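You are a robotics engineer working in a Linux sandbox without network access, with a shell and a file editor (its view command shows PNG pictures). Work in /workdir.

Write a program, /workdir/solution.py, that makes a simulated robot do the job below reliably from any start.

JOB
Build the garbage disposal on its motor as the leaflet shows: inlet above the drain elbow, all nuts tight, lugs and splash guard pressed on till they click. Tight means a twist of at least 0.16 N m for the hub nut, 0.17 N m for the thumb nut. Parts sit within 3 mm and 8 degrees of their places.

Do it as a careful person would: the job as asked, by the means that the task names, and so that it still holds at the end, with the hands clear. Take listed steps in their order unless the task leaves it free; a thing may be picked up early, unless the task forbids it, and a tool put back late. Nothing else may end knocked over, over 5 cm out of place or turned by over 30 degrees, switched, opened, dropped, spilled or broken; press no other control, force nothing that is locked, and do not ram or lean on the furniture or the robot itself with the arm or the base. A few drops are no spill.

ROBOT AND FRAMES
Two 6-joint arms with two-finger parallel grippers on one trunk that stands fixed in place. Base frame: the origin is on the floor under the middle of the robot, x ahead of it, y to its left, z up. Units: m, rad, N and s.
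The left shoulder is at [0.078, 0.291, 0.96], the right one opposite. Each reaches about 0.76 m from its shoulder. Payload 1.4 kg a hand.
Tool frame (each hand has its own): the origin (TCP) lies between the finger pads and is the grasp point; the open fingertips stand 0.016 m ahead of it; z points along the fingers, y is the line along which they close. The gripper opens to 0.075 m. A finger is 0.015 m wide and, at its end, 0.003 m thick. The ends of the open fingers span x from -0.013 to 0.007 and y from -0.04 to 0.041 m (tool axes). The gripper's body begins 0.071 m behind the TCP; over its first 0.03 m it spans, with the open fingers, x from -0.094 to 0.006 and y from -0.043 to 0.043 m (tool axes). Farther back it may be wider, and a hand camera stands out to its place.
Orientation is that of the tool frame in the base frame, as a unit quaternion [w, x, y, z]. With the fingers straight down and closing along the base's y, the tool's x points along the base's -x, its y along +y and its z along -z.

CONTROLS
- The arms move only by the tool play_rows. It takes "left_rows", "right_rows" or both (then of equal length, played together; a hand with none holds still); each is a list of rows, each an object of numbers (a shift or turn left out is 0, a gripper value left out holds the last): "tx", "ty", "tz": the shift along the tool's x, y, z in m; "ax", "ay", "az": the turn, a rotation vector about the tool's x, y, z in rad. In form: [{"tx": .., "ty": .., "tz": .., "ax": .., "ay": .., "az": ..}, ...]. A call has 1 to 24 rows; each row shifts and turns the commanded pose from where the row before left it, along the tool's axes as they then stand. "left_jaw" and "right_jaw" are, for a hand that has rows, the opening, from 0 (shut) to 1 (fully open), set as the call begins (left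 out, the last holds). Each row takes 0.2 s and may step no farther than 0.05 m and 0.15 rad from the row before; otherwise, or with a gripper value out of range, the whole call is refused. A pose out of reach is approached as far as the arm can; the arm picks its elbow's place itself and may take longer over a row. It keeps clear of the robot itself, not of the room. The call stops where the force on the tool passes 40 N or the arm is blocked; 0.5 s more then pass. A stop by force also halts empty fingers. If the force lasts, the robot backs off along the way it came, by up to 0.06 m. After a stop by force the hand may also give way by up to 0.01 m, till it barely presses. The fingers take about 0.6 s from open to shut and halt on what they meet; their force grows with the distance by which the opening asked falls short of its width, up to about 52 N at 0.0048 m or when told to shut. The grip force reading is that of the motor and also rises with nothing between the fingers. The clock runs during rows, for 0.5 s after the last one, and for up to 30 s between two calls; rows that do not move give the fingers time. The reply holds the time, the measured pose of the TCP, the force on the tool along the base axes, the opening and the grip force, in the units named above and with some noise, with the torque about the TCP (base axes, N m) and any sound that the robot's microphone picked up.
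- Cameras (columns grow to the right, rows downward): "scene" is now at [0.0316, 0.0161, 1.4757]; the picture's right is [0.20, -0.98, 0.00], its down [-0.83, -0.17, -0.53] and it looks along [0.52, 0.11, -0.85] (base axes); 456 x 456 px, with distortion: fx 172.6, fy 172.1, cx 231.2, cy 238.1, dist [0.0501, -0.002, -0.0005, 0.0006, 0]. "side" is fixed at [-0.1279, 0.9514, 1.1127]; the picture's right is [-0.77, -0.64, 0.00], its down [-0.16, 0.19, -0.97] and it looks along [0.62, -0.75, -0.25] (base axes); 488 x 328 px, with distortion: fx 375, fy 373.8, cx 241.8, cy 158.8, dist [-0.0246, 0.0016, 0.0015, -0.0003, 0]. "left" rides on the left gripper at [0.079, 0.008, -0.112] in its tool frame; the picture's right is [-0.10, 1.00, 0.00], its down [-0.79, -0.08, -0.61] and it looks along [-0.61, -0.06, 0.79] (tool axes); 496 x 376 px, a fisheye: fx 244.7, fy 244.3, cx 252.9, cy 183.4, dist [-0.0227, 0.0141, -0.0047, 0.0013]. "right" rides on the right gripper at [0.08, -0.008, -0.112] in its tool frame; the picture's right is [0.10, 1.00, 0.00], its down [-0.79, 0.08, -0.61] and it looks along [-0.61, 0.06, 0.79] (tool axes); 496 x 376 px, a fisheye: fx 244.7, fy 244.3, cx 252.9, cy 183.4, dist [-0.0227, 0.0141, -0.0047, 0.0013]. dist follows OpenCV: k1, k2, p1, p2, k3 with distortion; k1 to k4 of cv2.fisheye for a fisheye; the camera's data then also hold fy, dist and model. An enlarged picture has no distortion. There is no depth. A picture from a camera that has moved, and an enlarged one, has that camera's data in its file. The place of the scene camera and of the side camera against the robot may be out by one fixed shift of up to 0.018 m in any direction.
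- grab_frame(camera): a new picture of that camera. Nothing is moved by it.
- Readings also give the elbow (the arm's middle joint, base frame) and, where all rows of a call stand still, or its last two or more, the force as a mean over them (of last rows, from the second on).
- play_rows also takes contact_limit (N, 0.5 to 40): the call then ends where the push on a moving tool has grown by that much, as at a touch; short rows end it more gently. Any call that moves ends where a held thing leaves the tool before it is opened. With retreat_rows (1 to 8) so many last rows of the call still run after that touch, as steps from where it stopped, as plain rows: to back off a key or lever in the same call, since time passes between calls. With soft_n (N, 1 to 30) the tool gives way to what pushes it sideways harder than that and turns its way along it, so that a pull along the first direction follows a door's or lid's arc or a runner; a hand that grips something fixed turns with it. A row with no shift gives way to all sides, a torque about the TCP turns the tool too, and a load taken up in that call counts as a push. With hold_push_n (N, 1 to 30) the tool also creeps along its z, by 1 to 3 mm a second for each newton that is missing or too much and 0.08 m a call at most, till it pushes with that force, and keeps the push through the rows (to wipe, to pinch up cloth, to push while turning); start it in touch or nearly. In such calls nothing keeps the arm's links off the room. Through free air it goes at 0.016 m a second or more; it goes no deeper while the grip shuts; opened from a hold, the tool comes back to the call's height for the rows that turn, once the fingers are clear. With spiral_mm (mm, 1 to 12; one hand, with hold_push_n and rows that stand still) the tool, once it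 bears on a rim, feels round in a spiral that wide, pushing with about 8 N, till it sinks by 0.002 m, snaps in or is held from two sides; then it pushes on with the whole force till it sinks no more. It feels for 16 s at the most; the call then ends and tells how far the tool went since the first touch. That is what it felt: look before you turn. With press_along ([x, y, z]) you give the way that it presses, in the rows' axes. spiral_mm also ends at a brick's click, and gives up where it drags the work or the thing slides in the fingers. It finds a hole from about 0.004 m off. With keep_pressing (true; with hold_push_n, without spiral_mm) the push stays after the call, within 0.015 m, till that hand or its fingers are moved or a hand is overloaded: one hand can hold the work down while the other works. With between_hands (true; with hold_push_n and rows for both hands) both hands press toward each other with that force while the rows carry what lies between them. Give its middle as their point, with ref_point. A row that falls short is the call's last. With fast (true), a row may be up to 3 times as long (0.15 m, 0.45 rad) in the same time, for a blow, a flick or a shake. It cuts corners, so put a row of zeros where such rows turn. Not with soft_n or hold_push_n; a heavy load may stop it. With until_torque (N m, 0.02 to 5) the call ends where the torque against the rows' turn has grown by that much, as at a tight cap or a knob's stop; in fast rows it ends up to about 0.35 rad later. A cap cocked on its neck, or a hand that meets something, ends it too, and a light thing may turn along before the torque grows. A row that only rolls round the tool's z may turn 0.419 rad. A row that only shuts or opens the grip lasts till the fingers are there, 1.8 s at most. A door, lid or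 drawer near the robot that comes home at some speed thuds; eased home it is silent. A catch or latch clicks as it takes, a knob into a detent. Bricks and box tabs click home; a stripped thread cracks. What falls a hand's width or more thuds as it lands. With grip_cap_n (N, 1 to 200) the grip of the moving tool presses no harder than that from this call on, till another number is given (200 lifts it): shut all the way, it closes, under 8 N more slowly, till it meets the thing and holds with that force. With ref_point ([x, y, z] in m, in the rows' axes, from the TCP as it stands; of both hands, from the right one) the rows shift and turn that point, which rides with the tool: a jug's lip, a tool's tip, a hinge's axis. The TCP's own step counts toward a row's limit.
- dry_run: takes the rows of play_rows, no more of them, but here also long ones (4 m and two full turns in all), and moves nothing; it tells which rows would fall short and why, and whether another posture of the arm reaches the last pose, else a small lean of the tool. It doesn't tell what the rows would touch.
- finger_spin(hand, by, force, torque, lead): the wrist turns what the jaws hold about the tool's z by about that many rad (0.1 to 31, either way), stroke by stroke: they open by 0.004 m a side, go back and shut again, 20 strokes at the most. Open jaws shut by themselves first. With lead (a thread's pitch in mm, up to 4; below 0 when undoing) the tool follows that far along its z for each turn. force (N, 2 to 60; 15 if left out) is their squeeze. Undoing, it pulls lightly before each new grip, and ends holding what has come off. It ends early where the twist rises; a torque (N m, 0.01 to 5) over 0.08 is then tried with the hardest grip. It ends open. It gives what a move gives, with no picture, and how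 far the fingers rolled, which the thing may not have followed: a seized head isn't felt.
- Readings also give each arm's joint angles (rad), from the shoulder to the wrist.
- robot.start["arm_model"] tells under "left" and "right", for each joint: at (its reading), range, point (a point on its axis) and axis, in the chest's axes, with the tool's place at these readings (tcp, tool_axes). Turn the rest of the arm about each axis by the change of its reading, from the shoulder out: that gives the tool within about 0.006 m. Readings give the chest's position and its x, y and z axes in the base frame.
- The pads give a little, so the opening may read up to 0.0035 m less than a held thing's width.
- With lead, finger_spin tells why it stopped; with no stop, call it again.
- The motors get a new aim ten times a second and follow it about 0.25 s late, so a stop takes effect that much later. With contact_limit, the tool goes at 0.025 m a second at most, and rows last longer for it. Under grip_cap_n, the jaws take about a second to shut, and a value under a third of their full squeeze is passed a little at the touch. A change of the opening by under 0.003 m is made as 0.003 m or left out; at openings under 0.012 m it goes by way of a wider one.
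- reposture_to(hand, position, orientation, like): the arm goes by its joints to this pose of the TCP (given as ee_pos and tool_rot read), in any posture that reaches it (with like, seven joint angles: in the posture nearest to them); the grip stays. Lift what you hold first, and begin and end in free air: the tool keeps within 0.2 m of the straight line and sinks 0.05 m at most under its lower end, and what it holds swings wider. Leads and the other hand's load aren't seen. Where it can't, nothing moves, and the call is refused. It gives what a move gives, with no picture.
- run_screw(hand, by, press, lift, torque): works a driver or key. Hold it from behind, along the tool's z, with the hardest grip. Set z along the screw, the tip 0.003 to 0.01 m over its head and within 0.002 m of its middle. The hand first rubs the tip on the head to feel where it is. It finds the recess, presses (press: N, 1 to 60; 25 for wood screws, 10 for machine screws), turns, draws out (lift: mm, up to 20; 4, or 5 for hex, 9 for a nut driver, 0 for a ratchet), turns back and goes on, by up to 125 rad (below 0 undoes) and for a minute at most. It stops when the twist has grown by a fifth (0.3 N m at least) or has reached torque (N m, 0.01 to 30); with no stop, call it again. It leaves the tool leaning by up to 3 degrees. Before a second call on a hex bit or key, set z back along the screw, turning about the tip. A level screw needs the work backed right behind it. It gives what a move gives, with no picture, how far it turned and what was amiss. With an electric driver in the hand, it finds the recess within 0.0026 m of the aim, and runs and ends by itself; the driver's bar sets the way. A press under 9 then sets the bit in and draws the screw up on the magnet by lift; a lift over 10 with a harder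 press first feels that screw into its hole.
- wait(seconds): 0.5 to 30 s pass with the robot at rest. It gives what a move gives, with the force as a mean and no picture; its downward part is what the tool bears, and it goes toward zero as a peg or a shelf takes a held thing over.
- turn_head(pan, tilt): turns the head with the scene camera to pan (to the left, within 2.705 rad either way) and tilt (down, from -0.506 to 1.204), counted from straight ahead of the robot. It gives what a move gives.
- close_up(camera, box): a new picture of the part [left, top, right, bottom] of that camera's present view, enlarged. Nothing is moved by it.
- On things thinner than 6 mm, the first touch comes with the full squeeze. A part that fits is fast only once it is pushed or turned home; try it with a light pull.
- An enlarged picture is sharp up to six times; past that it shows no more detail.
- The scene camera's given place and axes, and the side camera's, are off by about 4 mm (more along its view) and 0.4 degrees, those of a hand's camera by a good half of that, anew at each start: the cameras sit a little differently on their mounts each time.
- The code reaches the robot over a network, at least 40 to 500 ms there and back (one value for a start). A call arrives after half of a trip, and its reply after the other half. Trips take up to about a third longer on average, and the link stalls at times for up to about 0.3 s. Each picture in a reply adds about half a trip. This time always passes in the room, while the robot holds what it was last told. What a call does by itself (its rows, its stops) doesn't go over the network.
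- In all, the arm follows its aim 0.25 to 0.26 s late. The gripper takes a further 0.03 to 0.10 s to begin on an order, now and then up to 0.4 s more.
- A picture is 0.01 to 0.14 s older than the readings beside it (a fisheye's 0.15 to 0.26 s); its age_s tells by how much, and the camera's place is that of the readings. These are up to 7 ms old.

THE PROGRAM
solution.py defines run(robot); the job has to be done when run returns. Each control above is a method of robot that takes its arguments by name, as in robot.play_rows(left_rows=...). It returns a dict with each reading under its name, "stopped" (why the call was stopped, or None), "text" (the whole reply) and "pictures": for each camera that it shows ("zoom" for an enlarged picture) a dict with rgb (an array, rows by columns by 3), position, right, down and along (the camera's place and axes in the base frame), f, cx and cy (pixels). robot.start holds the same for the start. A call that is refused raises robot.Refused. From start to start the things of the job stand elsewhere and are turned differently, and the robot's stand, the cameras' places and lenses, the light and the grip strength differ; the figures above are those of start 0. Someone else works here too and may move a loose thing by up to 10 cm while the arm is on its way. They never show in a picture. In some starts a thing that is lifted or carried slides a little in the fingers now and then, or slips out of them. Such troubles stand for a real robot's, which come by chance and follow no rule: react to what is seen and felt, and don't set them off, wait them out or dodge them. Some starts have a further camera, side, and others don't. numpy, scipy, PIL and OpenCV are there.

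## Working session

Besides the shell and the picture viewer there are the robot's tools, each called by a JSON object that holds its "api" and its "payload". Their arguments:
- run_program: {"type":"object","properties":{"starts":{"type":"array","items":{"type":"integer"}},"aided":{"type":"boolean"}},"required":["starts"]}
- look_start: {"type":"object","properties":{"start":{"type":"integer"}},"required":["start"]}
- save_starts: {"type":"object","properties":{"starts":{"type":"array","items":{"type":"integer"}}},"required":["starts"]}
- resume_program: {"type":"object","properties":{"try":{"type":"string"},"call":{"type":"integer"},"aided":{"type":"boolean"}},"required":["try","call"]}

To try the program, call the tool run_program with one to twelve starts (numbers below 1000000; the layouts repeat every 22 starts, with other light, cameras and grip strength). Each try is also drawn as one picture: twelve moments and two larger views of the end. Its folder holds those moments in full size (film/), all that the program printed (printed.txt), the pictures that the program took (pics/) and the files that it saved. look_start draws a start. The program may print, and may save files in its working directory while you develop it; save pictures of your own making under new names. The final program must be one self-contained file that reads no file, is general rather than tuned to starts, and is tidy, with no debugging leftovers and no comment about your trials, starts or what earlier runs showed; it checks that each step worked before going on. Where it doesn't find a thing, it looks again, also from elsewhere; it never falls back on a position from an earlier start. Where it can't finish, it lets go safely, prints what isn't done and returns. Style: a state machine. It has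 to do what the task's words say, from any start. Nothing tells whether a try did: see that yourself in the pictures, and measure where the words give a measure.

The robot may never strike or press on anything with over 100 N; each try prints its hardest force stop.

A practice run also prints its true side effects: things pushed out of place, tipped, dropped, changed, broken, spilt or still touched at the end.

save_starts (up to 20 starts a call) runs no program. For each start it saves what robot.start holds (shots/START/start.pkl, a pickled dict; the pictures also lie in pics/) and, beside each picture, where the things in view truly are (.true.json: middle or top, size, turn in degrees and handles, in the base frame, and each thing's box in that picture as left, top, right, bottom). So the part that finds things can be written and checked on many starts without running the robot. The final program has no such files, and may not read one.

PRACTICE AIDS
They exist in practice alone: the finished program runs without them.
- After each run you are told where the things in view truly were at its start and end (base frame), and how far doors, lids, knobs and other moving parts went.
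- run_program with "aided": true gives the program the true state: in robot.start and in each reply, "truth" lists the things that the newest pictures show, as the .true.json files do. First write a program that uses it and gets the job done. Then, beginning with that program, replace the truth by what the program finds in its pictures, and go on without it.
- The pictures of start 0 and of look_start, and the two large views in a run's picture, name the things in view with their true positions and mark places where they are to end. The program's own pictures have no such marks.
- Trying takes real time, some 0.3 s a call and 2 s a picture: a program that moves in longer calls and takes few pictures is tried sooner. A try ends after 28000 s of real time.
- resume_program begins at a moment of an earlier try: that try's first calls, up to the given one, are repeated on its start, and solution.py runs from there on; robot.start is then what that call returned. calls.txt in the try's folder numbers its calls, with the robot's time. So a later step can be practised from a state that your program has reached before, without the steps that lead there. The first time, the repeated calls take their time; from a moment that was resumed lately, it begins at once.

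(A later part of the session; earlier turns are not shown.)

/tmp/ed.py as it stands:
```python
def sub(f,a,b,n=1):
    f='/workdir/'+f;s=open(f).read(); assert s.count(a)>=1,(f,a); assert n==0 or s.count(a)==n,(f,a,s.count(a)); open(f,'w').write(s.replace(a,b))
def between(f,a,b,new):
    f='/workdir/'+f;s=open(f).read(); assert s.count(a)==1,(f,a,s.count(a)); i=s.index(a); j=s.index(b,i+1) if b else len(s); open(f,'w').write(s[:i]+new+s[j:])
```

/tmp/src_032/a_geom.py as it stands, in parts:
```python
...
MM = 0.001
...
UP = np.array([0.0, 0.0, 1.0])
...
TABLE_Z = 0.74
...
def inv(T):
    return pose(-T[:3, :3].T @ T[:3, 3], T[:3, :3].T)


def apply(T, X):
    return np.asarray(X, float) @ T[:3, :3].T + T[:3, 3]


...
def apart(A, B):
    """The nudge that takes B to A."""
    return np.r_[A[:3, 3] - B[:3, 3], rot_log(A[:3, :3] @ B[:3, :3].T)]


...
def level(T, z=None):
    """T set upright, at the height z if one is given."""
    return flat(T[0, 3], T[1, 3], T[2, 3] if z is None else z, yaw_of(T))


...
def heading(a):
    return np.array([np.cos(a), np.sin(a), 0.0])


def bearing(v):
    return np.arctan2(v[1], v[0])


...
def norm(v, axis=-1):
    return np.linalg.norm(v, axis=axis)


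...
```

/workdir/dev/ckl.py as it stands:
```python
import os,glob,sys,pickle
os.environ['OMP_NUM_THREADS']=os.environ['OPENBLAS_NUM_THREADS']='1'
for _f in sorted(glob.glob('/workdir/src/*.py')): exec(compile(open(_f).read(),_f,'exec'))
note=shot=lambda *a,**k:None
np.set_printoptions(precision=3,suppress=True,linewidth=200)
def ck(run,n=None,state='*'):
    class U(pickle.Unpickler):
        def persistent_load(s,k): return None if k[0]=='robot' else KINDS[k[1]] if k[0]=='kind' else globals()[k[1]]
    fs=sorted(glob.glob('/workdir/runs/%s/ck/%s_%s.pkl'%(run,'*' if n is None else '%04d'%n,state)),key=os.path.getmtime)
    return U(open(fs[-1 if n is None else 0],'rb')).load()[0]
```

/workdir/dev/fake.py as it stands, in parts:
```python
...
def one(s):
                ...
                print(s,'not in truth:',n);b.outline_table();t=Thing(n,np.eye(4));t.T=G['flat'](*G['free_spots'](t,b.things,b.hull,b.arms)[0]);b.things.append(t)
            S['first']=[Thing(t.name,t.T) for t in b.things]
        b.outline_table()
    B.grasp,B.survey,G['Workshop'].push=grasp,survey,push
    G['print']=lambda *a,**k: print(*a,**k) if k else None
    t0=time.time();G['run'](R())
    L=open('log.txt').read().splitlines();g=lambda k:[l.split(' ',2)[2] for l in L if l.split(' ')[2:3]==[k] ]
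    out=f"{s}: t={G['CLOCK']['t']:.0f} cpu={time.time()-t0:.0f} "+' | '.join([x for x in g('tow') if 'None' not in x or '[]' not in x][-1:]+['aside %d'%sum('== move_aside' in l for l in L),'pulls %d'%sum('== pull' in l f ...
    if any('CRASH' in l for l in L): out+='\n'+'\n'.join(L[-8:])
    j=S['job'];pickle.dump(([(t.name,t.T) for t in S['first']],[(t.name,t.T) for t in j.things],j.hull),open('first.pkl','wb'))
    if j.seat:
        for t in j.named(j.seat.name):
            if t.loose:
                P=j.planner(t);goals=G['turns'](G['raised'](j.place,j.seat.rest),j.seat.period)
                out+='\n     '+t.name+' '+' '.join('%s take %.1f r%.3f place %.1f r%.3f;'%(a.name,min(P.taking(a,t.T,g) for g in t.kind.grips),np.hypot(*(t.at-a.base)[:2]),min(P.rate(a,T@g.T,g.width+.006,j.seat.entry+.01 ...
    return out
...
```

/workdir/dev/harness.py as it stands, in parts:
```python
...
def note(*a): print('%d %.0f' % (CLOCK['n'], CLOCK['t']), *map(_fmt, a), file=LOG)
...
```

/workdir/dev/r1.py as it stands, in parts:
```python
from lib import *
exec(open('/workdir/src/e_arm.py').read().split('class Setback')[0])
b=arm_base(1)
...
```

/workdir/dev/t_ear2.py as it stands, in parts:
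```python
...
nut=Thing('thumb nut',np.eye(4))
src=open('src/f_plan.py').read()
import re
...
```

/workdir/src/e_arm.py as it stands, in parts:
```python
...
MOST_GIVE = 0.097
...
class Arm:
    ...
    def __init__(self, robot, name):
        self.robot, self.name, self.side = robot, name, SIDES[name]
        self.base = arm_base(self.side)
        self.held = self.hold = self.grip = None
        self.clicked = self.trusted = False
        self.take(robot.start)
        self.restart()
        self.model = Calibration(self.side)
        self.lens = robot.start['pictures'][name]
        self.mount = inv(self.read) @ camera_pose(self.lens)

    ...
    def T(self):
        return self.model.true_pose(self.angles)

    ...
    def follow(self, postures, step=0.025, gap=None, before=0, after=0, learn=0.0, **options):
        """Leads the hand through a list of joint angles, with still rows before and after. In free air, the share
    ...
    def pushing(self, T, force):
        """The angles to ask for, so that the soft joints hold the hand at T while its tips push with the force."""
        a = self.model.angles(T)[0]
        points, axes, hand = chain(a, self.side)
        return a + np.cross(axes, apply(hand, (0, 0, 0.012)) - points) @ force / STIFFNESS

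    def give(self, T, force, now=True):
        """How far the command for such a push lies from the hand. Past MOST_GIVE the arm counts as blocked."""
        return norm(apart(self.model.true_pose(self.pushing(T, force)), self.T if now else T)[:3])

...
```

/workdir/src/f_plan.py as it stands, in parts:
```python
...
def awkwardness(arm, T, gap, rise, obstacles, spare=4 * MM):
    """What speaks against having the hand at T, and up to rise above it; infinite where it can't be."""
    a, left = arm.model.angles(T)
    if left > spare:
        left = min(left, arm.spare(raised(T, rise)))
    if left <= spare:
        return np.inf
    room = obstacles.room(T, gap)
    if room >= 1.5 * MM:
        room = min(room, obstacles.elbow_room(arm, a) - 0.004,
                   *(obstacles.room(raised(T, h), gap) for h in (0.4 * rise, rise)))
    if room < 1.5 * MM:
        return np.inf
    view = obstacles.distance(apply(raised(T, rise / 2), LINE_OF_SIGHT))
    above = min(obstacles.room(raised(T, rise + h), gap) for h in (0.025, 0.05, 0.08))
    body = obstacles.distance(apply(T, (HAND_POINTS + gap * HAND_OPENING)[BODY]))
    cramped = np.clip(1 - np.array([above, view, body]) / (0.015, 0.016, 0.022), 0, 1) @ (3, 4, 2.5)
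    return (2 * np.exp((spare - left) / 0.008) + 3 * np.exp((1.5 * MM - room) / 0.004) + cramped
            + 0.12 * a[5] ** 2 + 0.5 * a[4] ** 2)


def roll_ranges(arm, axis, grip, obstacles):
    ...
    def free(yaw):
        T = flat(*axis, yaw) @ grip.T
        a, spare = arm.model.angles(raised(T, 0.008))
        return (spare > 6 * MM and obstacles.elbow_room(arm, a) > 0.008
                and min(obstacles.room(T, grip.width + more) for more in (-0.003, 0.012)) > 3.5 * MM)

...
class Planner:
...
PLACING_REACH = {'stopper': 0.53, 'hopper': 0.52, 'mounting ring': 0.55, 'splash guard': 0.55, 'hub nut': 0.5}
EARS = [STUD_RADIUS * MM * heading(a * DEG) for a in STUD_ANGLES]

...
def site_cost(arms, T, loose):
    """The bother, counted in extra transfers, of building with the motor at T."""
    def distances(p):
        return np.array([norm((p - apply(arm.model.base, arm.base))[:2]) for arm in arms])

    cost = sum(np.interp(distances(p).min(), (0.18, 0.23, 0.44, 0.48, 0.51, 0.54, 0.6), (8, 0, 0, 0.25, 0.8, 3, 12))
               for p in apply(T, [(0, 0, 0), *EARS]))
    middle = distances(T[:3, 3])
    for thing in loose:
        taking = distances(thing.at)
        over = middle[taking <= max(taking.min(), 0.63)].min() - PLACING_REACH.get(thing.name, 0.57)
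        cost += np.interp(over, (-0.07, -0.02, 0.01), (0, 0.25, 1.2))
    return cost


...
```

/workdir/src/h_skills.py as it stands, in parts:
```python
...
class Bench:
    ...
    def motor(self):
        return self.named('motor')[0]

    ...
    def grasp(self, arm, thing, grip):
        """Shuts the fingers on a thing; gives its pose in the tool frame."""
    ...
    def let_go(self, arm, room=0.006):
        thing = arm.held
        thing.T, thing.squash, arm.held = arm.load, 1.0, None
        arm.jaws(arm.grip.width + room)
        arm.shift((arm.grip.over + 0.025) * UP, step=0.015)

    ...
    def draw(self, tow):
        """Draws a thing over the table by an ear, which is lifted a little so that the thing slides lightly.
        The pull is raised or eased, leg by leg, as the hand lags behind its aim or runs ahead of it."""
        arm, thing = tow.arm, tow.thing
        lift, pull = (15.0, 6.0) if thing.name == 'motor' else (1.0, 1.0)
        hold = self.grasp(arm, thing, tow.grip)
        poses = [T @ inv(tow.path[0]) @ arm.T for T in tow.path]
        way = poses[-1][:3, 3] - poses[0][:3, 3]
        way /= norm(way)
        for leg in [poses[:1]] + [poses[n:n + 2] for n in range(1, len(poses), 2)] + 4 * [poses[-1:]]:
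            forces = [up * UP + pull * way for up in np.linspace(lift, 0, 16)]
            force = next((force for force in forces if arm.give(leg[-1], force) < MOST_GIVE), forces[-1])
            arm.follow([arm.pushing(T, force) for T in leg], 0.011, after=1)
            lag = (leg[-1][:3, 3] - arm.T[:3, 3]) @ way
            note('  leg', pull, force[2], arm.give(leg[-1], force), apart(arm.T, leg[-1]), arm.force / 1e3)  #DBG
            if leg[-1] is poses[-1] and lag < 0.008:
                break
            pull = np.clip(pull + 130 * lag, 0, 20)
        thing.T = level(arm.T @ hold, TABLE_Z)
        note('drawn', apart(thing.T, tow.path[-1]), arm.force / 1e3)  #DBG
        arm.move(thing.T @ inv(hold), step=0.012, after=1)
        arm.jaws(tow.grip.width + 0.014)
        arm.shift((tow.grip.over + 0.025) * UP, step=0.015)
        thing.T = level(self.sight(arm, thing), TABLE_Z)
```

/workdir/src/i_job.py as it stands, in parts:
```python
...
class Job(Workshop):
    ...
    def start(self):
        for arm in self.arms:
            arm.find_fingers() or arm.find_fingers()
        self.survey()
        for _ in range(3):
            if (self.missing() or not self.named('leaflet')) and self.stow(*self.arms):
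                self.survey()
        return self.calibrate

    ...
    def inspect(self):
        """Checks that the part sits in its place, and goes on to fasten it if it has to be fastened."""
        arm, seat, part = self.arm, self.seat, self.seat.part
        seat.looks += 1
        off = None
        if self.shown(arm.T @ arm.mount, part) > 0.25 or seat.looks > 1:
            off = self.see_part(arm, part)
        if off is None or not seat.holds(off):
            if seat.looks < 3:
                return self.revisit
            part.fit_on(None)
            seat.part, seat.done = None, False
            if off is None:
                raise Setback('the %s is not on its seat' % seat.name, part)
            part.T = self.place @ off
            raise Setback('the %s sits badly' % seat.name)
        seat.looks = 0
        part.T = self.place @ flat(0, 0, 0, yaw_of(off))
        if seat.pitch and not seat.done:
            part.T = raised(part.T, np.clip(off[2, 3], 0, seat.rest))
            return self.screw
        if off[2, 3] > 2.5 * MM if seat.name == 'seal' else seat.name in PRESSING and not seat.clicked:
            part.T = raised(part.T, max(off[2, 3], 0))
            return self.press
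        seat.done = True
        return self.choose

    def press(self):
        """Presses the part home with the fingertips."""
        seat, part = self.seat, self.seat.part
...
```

```bash
cd /workdir && cp -r src /tmp/src_046 && python3 - <<'E'
exec(open('/tmp/ed.py').read())
f='src/f_plan.py'
sub(f,"return (spare > 6 * MM and obstacles.elbow_room","return (spare > 12 * MM and obstacles.elbow_room")
sub(f,"""    cost = sum(np.interp(distances(p).min(), (0.18, 0.23, 0.44, 0.48, 0.51, 0.54, 0.6), (8, 0, 0, 0.25, 0.8, 3, 12))
               for p in apply(T, [(0, 0, 0), *EARS]))
""","""    cost = sum(np.interp(distances(p).min(), *NUT_BOTHER) for p in apply(T, [(0, 0, 0), *EARS]))
""")
sub(f,"EARS = [STUD","NUT_BOTHER = (0.18, 0.23, 0.43, 0.46, 0.48, 0.5, 0.52, 0.6), (8, 0, 0, 0.3, 1.2, 4, 10, 25)\nEARS = [STUD")
f='src/h_skills.py'
between(f,"        arm, thing = tow.arm, tow.thing\n","        thing.T = level(arm.T @ hold, TABLE_Z)","""        arm, thing = tow.arm, tow.thing
        hold = self.grasp(arm, thing, tow.grip)
        poses = [T @ inv(tow.path[0]) @ arm.T for T in tow.path]
        way = heading(bearing(poses[-1][:3, 3] - poses[0][:3, 3]))
        lift, pull = (15.0, 6 * way) if thing.name == 'motor' else (1.0, way)
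        for leg in [poses[:1]] + [poses[n:n + 2] for n in range(1, len(poses), 2)] + 4 * [poses[-1:]]:
            forces = [up * UP + pull for up in np.linspace(lift, 0, 16)]
            force = next((force for force in forces if arm.give(leg[-1], force) < MOST_GIVE), forces[-1])
            arm.follow([arm.pushing(T, force) for T in leg], 0.011, after=1)
            lag = (leg[-1][:3, 3] - arm.T[:3, 3]) * (1, 1, 0)
            note('  leg', pull / 1e3, force[2], arm.give(leg[-1], force), apart(arm.T, leg[-1]), arm.force / 1e3)  #DBG
            if leg[-1] is poses[-1] and norm(lag) < 0.008:
                break
            pull = pull + 130 * lag
            pull = pull / max(norm(pull) / 20, 1)
""")
E
sed -n '/    def draw/,$p' src/h_skills.py; grep -h "  leg\|drawn\|tow " runs/04[0-6]*/log.txt | cut -c1-110 | awk '/tow/ && !/None None/ {print} /drawn/{print prev; print} {prev=$0}'
```

```text
    def draw(self, tow):
        """Draws a thing over the table by an ear, which is lifted a little so that the thing slides lightly.
        The pull is raised or eased, leg by leg, as the hand lags behind its aim or runs ahead of it."""
        arm, thing = tow.arm, tow.thing
        hold = self.grasp(arm, thing, tow.grip)
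        poses = [T @ inv(tow.path[0]) @ arm.T for T in tow.path]
        way = heading(bearing(poses[-1][:3, 3] - poses[0][:3, 3]))
        lift, pull = (15.0, 6 * way) if thing.name == 'motor' else (1.0, way)
        for leg in [poses[:1]] + [poses[n:n + 2] for n in range(1, len(poses), 2)] + 4 * [poses[-1:]]:
            forces = [up * UP + pull for up in np.linspace(lift, 0, 16)]
            force = next((force for force in forces if arm.give(leg[-1], force) < MOST_GIVE), forces[-1])
            arm.follow([arm.pushing(T, force) for T in leg], 0.011, after=1)
            lag = (leg[-1][:3, 3] - arm.T[:3, 3]) * (1, 1, 0)
            note('  leg', pull / 1e3, force[2], arm.give(leg[-1], force), apart(arm.T, leg[-1]), arm.force / 1e3)  #DBG
            if leg[-1] is poses[-1] and norm(lag) < 0.008:
                break
            pull = pull + 130 * lag
            pull = pull / max(norm(pull) / 20, 1)
        thing.T = level(arm.T @ hold, TABLE_Z)
        note('drawn', apart(thing.T, tow.path[-1]), arm.force / 1e3)  #DBG
        arm.move(thing.T @ inv(hold), step=0.012, after=1)
        arm.jaws(tow.grip.width + 0.014)
        arm.shift((tow.grip.over + 0.025) * UP, step=0.015)
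        thing.T = level(self.sight(arm, thing), TABLE_Z)
49 73 tow right 126 (558.5 85.5 740.0 y-88 l0.0) (413.8 21.8 740.0 y-99 l0.0) ['thumb nut', 'thumb nut']
65 98 tow right 126 (558.5 85.5 740.0 y-88 l0.0) (413.8 21.8 740.0 y-99 l0.0) ['thumb nut']
83 130 tow right 126 (558.5 85.5 740.0 y-88 l0.0) (413.8 21.8 740.0 y-99 l0.0) []
101 164   leg 12.7 15 0.0323 [-2.9 5.4 2.2 | 0.8 0.3 2.1] [10.6 5.2 -14.4]
101 164 drawn [-4.7 9.6 0.0 | 0.0 0.0 2.1] [10.6 5.2 -14.4]
56 85 tow left 126 (503.6 352.3 740.0 y-90 l0.0) (481.0 346.7 740.0 y-99 l0.0) []
69 111   leg 10.6 15 0.0436 [8.6 7.0 1.7 | 1.4 -2.1 1.0] [10.2 -0.2 -15.2]
69 111 drawn [12.3 12.6 0.0 | 0.0 0.0 1.2] [10.2 -0.2 -15.2]
75 120 tow left 126 (493.1 354.6 740.0 y-98 l0.0) (478.0 352.7 740.0 y-104 l0.0) []
84 135   leg 7 15 0.0257 [9.1 3.9 2.2 | 0.6 -1.8 1.2] [8.6 -1.9 -14.1]
84 135 drawn [12.0 8.1 0.0 | 0.0 0.0 1.4] [8.6 -1.9 -14.1]
43 55 tow left 141 (658.7 185.7 740.0 y177 l0.0) (436.7 320.1 740.0 y-143 l0.0) ['lug', 'grind ring']
63 88 tow left 141 (658.7 185.7 740.0 y177 l0.0) (436.7 320.1 740.0 y-143 l0.0) ['lug']
81 99 tow left 141 (659.2 185.9 740.0 y177 l0.0) (437.3 320.4 740.0 y-143 l0.0) ['lug']
98 128 tow left 141 (659.2 185.9 740.0 y177 l0.0) (437.3 320.4 740.0 y-143 l0.0) []
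119 161   leg 12.2 15 0.0537 [0.5 -1.7 3.3 | -0.2 0.3 -0.6] [11.8 -3.9 -11.7]
119 161 drawn [0.4 -3.2 0.0 | 0.0 0.0 -1.1] [11.8 -3.9 -11.7]
376 565   leg 2.36 1 0.0107 [0.2 2.2 0.4 | 0.3 0.1 0.6] [2.7 0.4 0.7]
376 565 drawn [0.7 7.8 0.0 | 0.0 0.0 0.9] [2.7 0.4 0.7]
42 81 tow left 126 (641.5 203.6 740.0 y13 l0.0) (413.1 107.7 740.0 y26 l0.0) ['seal', 'lug']
58 116 tow left 126 (641.5 203.6 740.0 y13 l0.0) (413.1 107.7 740.0 y26 l0.0) ['lug']
74 144 tow left 126 (641.5 203.6 740.0 y13 l0.0) (413.1 107.7 740.0 y26 l0.0) []
95 185   leg 11.3 15 0.0528 [1.8 1.0 1.4 | 0.2 -0.3 -0.8] [12.0 2.7 -12.2]
95 185 drawn [3.2 1.2 0.0 | 0.0 0.0 -0.7] [12.0 2.7 -12.2]
30 48 tow right 126 (568.0 31.3 740.0 y-92 l0.0) (380.4 -31.7 740.0 y-104 l0.0) ['seal', 'hub nut', 'lug', 'th
46 72 tow right 126 (568.0 31.3 740.0 y-92 l0.0) (380.4 -31.7 740.0 y-104 l0.0) ['seal', 'hub nut', 'lug']
62 99 tow right 126 (568.0 31.3 740.0 y-92 l0.0) (380.4 -31.7 740.0 y-104 l0.0) ['seal', 'lug']
78 125 tow right 126 (568.0 31.3 740.0 y-92 l0.0) (380.4 -31.7 740.0 y-104 l0.0) ['lug']
94 149 tow right 126 (568.0 31.3 740.0 y-92 l0.0) (380.4 -31.7 740.0 y-104 l0.0) []
112 179   leg 11.3 15 0.0446 [0.3 3.8 2.2 | 0.4 -0.2 1.4] [16.3 11.2 -16.0]
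112 179 drawn [0.6 8.7 0.0 | 0.0 0.0 1.4] [16.3 11.2 -16.0]
44 58 tow left 126 (577.7 91.4 740.0 y-92 l0.0) (406.3 92.3 740.0 y-127 l0.0) ['seal', 'hub nut', 'thumb nut',
61 87 tow left 126 (577.7 91.4 740.0 y-92 l0.0) (406.3 92.3 740.0 y-127 l0.0) ['seal', 'hub nut', 'thumb nut']
77 114 tow left 126 (577.7 91.4 740.0 y-92 l0.0) (406.3 92.3 740.0 y-127 l0.0) ['seal', 'hub nut']
94 142 tow left 126 (577.7 91.4 740.0 y-92 l0.0) (406.3 92.3 740.0 y-127 l0.0) ['seal']
110 170 tow left 126 (577.7 91.4 740.0 y-92 l0.0) (406.3 92.3 740.0 y-127 l0.0) []
129 200   leg 12.2 15 0.0334 [3.6 3.4 2.0 | 0.2 -0.4 1.8] [12.2 -1.9 -11.5]
129 200 drawn [5.8 8.7 0.0 | 0.0 0.0 2.0] [12.2 -1.9 -11.5]
388 626   leg 2.79 1 0.0156 [1.1 -3.3 0.0 | 0.0 -0.1 0.0] [3.8 0.2 0.6]
388 626 drawn [1.3 0.0 0.0 | 0.0 0.0 0.0] [3.8 0.2 0.6]
39 51 tow right 126 (581.8 94.6 740.0 y167 l0.0) (383.7 -54.1 740.0 y154 l0.0) ['stopper', 'thumb nut']
55 72 tow right 126 (581.8 94.6 740.0 y167 l0.0) (383.7 -54.1 740.0 y154 l0.0) ['thumb nut']
71 94 tow right 126 (581.8 94.6 740.0 y167 l0.0) (383.7 -54.1 740.0 y154 l0.0) []
91 125   leg 11.8 15 0.0209 [1.0 0.3 -0.9 | -0.1 0.4 0.5] [9.2 5.3 -10.4]
91 125 drawn [-1.0 2.6 0.0 | 0.0 0.0 0.3] [9.2 5.3 -10.4]
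43 62 tow left 126 (591.7 261.1 740.0 y-171 l0.0) (477.1 294.7 740.0 y-131 l0.0) ['seal', 'lug']
61 96 tow left 126 (591.7 261.1 740.0 y-171 l0.0) (477.1 294.7 740.0 y-131 l0.0) ['lug']
77 119 tow left 126 (591.7 261.1 740.0 y-171 l0.0) (477.1 294.7 740.0 y-131 l0.0) []
93 146   leg 11.3 15 0.0491 [3.2 -5.9 2.3 | -1.0 -0.6 -1.5] [13.0 -0.4 -13.8]
93 146 drawn [3.6 -9.6 0.0 | 0.0 0.0 -1.5] [13.0 -0.4 -13.8]
43 62 tow left 126 (547.7 211.4 740.0 y97 l0.0) (480.1 321.0 740.0 y55 l0.0) []
60 92   leg 10.6 15 0.0759 [13.9 -4.1 4.9 | -0.6 -3.1 1.0] [1.9 -12.2 -13.1]
60 92 drawn [24.8 -4.4 0.0 | 0.0 0.0 1.3] [1.9 -12.2 -13.1]
28 57 tow left 141 (621.8 88.0 740.0 y170 l0.0) (426.5 243.5 740.0 y-150 l0.0) ['hopper', 'grind ring']
52 88 tow left 141 (622.7 88.4 740.0 y170 l0.0) (487.4 319.4 740.0 y-177 l0.0) ['hopper']
52 88 tow right 141 (622.7 88.4 740.0 y170 l0.0) (429.9 -141.5 740.0 y170 l0.0) ['turntable', 'stopper', 'thum
69 128 tow right 141 (622.7 88.4 740.0 y170 l0.0) (429.9 -141.5 740.0 y170 l0.0) ['turntable', 'stopper']
85 155 tow right 141 (622.7 88.4 740.0 y170 l0.0) (429.9 -141.5 740.0 y170 l0.0) ['turntable']
105 192 tow right 141 (622.7 88.4 740.0 y170 l0.0) (429.9 -141.5 740.0 y170 l0.0) []
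134 233 tow right 126 (574.2 31.4 740.0 y167 l0.0) (409.4 -143.1 740.0 y167 l0.0) []
153 277   leg 10.2 15 0.0238 [-1.5 0.8 0.3 | 0.1 0.3 -0.9] [8.1 6.6 -13.4]
153 277 drawn [-1.3 0.3 0.0 | 0.0 0.0 -1.1] [8.1 6.6 -13.4]
```

```bash
cd /workdir && python3 - <<'E'
exec(open('/tmp/ed.py').read())
f='src/f_plan.py'
sub(f,"""    return (2 * np.exp((spare - left) / 0.008) + 3 * np.exp((1.5 * MM - room) / 0.004) + cramped
""","""    jinx = sum(np.exp(-norm(apart(T, bad) / np.repeat((0.08, 0.5), 3)) ** 2) for bad in arm.mishaps)
    return (2 * np.exp((spare - left) / 0.008) + 3 * np.exp((1.5 * MM - room) / 0.004) + cramped + 1.5 * jinx
""")
sub(f,'''"""What speaks against having the hand at T, and up to rise above it; infinite where it can't be."""''',
 '''"""What speaks against having the hand at T, and up to rise above it; infinite where it can't be. Poses like
    those in which the step at hand has gone wrong are shunned."""''')
sub(f,"jinx","shunned",2)
f='src/e_arm.py'
sub(f,"        self.clicked = self.trusted = False\n","        self.clicked = self.trusted = False\n        self.mishaps = []\n")
f='src/i_job.py'
sub(f,"""        for arm in self.arms:
            if arm.held and arm.held.on:
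                self.let_go(arm)
            elif""","""        for arm in self.arms:
            arm.mishaps.append(arm.T)
            if arm.held and arm.held.on:
                self.let_go(arm)
            elif""")
sub(f,"""        seat.done = True
        return self.choose
""","""        seat.done = True
        for arm in self.arms:
            arm.mishaps.clear()
        return self.choose
""")
E
sed -i 's/^def ck(run/Arm.mishaps=[]\ndef ck(run/' dev/ckl.py
python3 - <<'E'
import re
s=open('/workdir/dev/fake.py').read()
if 'ears ' not in s:
    s=s.replace("    if any('CRASH' in l for l in L)","    j=S['job'];out+=' ears '+' '.join('%.3f'%min(np.hypot(*(G['apply'](j.motor.T,e)-a.base)[:2]) for a in j.arms) for e in G['EARS'])\n    if any('CRASH' in l for l in L)")
    open('/workdir/dev/fake.py','w').write(s)
E
./build.sh dev && time python3 dev/fake.py all | cut -c1-330
```

```text
0: t=1053 cpu=24 tow left 126 (560 64 y-5) (392.4 52.9 y6) [] | aside 5 | pulls 1 | wr l3.14 l3.5 l3.5 r2.6 | lh32 lh29 s31 | lift -1 | rev 0 | hopper 10.8 left 50 2.5 False | END [] ears 0.409 0.355 0.475
1: t=1047 cpu=25 tow right 126 (545 100 y-90) (362.7 -52.7 y-77) [] | aside 4 | pulls 1 | wr l3.14 r3.2 r3.4 r3.5 | lh33 lh23 l33 s33 | lift -4.2 | rev 0 | hopper None left 22 2.4 False | END [] ears 0.452 0.385 0.300
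2: t=935 cpu=24 tow left 126 (495 350 y-90) (464.7 354.6 y-114) [] | aside 2 | pulls 1 | wr l3.14 l2.8 l2.8 l3.5 | lh31 lh39 s32 | lift 4.2 | rev 0 | lug 5.15 left 8 5.2 True | lug None left 44 8.3 False | hopper None left 50 3.3 False | END [] ears 0.464 0.469 0.318
3: t=1060 cpu=20 tow left 126 (609.7 75.2 y20) (408.2 72.1 y-5) [] | aside 2 | pulls 2 | wr l3.14 l3.5 l3.5 r2.2 | lh31 lh25 l35 s29 | lift 1 | rev 0 | hopper None None | END [] ears 0.434 0.340 0.483
4: t=1005 cpu=22 tow left 126 (588.8 71 y-94) (346.9 148 y-148) [] | aside 2 | pulls 1 | wr l3.14 l3.5 l3.5 l3.5 | lh41 lh20 l48 s48 | lift 3.4 | rev 0 | END [] ears 0.382 0.382 0.232
5: t=955 cpu=20 tow left 126 (631.3 210.5 y13) (431 231.9 y-12) [] | aside 2 | pulls 1 | wr l3.14 l3.5 l3.5 l3.5 | lh36 lh27 s35 | lift 1.7 | rev 0 | lug 4.77 left 0 4.8 True | mounting ring None right 15 3.9 False | END [] ears 0.436 0.286 0.433
6: t=1057 cpu=28 tow left 141 (660 179.2 y176) (440.1 317 y-144) [] | aside 5 | pulls 2 | wr l3.14 l3.5 l2.8 l3.5 | lh47 lh36 s35 | lift 1.9 | rev 0 | lug 4.99 left 0 5 True | hopper None None | hopper 11.8 left 44 2.4 False | mounting ring None right 30 4.2 False | splash guard None right 15 3.4 False | END [] ears 0.399 0.465 
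7: t=1045 cpu=27 tow left 126 (545 150 y-90) (386.8 115.4 y-112) [] | aside 5 | pulls 1 | wr l3.14 l2.8 l3.5 l3.5 | lh36 lh37 s36 | lift -0 | rev 0 | hopper 6.73 left 38 2.1 False | END [] ears 0.467 0.380 0.309
8: t=1018 cpu=25 tow right 126 (585.7 85.5 y167) (387.6 -63.3 y154) [] | aside 3 | pulls 1 | wr r3.14 r3.5 r3 l3.5 | lh20 l40 lh22 l32 s32 | lift -3.2 | rev 0 | lug 5.48 left -12 5.5 True | hopper 10.7 left 38 2.7 False | END [] ears 0.313 0.459 0.420
9: t=1015 cpu=28 tow left 141 (595.9 253.7 y-171) (356.8 142.8 y135) [] | aside 4 | pulls 1 | wr l3.14 l3.5 l3.5 l3.5 | lh43 lh29 s46 | lift -0.8 | rev 0 | lug 4.64 left 0 4.6 True | hopper 5.34 left 38 2.4 False | END [] ears 0.278 0.429 0.330
10: t=1043 cpu=27 tow left 126 (535 97 y-90) (383.2 88.6 y-123) [] | aside 4 | pulls 1 | wr l3.14 r2.6 l3.5 l3.5 | lh34 lh37 s34 | lift 1.5 | rev 0 | hopper None left 30 2.2 False | END [] ears 0.474 0.402 0.312
11: t=998 cpu=27 tow left 126 (495.2 308 y-91) (414.4 286 y-106) [] | aside 4 | pulls 1 | wr l3.14 l3.5 l3.5 l3.5 | lh40 lh21 l48 s38 | lift 0.1 | rev 0 | lug 4.66 left 0 4.7 True | lug 4.85 left 30 4.8 True | hopper 12.9 left 50 2.6 False | mounting ring None right 22 4.1 False | END [] ears 0.430 0.392 0.268
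12: t=997 cpu=24 tow left 126 (557.5 206.1 y98) (437.3 354.4 y61) [] | aside 3 | pulls 1 | wr l3.14 l3.5 l3.5 l2.4 | lh35 lh46 s34 | lift 5.5 | rev 0 | lug 5 left 0 5 True | mounting ring None right 15 4.2 False | splash guard None right 15 3.4 False | END [] ears 0.359 0.339 0.480
13: t=1086 cpu=35 tow left 141 (627.8 93.1 y170) (385.2 119.6 y103) [] | aside 6 | pulls 1 | wr l3.14 l3.5 l3.4 l3.5 | lh33 lh37 s36 | lift 2.7 | rev 0 | END [] ears 0.282 0.442 0.411
14: t=912 cpu=29 tow left 126 (451.6 287 y-88) (450.9 307 y-88) [] | aside 0 | pulls 1 | wr l3.14 l2.2 l3.5 l3.5 | lh33 lh33 s33 | lift 6 | rev 0 | lug 5.97 left 8 6 True | lug 5.17 left 15 5.2 True | END [] ears 0.482 0.407 0.321
15: t=864 cpu=23 aside 0 | pulls 0 | wr l3.14 l3.5 l3.5 l3.5 | lh25 l38 lh15 l48 s39 | lift  | rev 0 | lug 6.44 left 22 6.4 True | lug 6.71 left 44 6.7 True | END [] ears 0.450 0.340 0.303
16: t=1043 cpu=34 tow right 126 (571.4 30 y-92) (383.9 -33.4 y-104) [] | aside 4 | pulls 1 | wr r3.14 r3.4 l3.5 r3.5 | lh38 lh12 l30 s29 | lift -1.4 | rev 1 | lug 8.97 right 50 9 True | END [] ears 0.444 0.422 0.339
17: t=955 cpu=23 tow right 126 (499.9 -363.4 y-136) (454.5 -359.6 y-126) [] | aside 1 | pulls 2 | wr r3.14 r3 r3.2 r3.5 | lh33 lh32 s33 | lift -1.4 | rev 0 | lug 5.38 right 8 5.4 True | gasket None left 50 7.4 False | hopper None None | END [] ears 0.460 0.453 0.308
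18: t=961 cpu=29 tow right 126 (491 -149 y-90) (409.7 -183.8 y-98) [] | aside 3 | pulls 1 | wr r3.14 r3.5 r3.5 r3.5 | lh30 lh45 s37 | lift -1.6 | rev 0 | lug 5.92 right 15 5.9 True | lug 8.97 right 38 8.1 False | hopper None left 22 2.3 False | END [] ears 0.431 0.421 0.277
19: t=1116 cpu=39 tow right 126 (588.4 90 y-92) (400.9 -56.2 y-79) [] | aside 6 | pulls 2 | wr r3.14 r2.2 l3.5 r3.5 | lh38 lh22 l31 s29 | lift -4.1 | rev 0 | lug None left 8 9.7 False | lug 6.21 right 22 6.2 True | hopper None None | END [] ears 0.482 0.418 0.328
20: t=1064 cpu=31 tow right 126 (557.6 83 y-88) (379.5 -28.3 y-88) [] | aside 4 | pulls 1 | wr r3.14 r2.8 l3.5 r3.5 | lh25 l38 lh29 s29 | lift -3.2 | rev 0 | lug 7.86 left 50 7.8 False | lug 6.08 left 22 6.1 True | END [] ears 0.466 0.394 0.330
21: t=967 cpu=31 tow right 126 (491.8 -279.2 y-135) (459.5 -285.4 y-117) [] | aside 3 | pulls 1 | wr r3.14 r3 r3 r3.5 | lh20 l40 lh32 s32 | lift -4.2 | rev 0 | lug 4.99 right 30 5 True | lug None right 8 8.7 False | lug 5.2 right 8 5.2 True | gasket None left 38 7 False | hopper 12.5 right 50 3.2 False | END [] ears 0.459 0.456 
real	5m8.892s
user	9m51.688s
sys	0m5.802s
```

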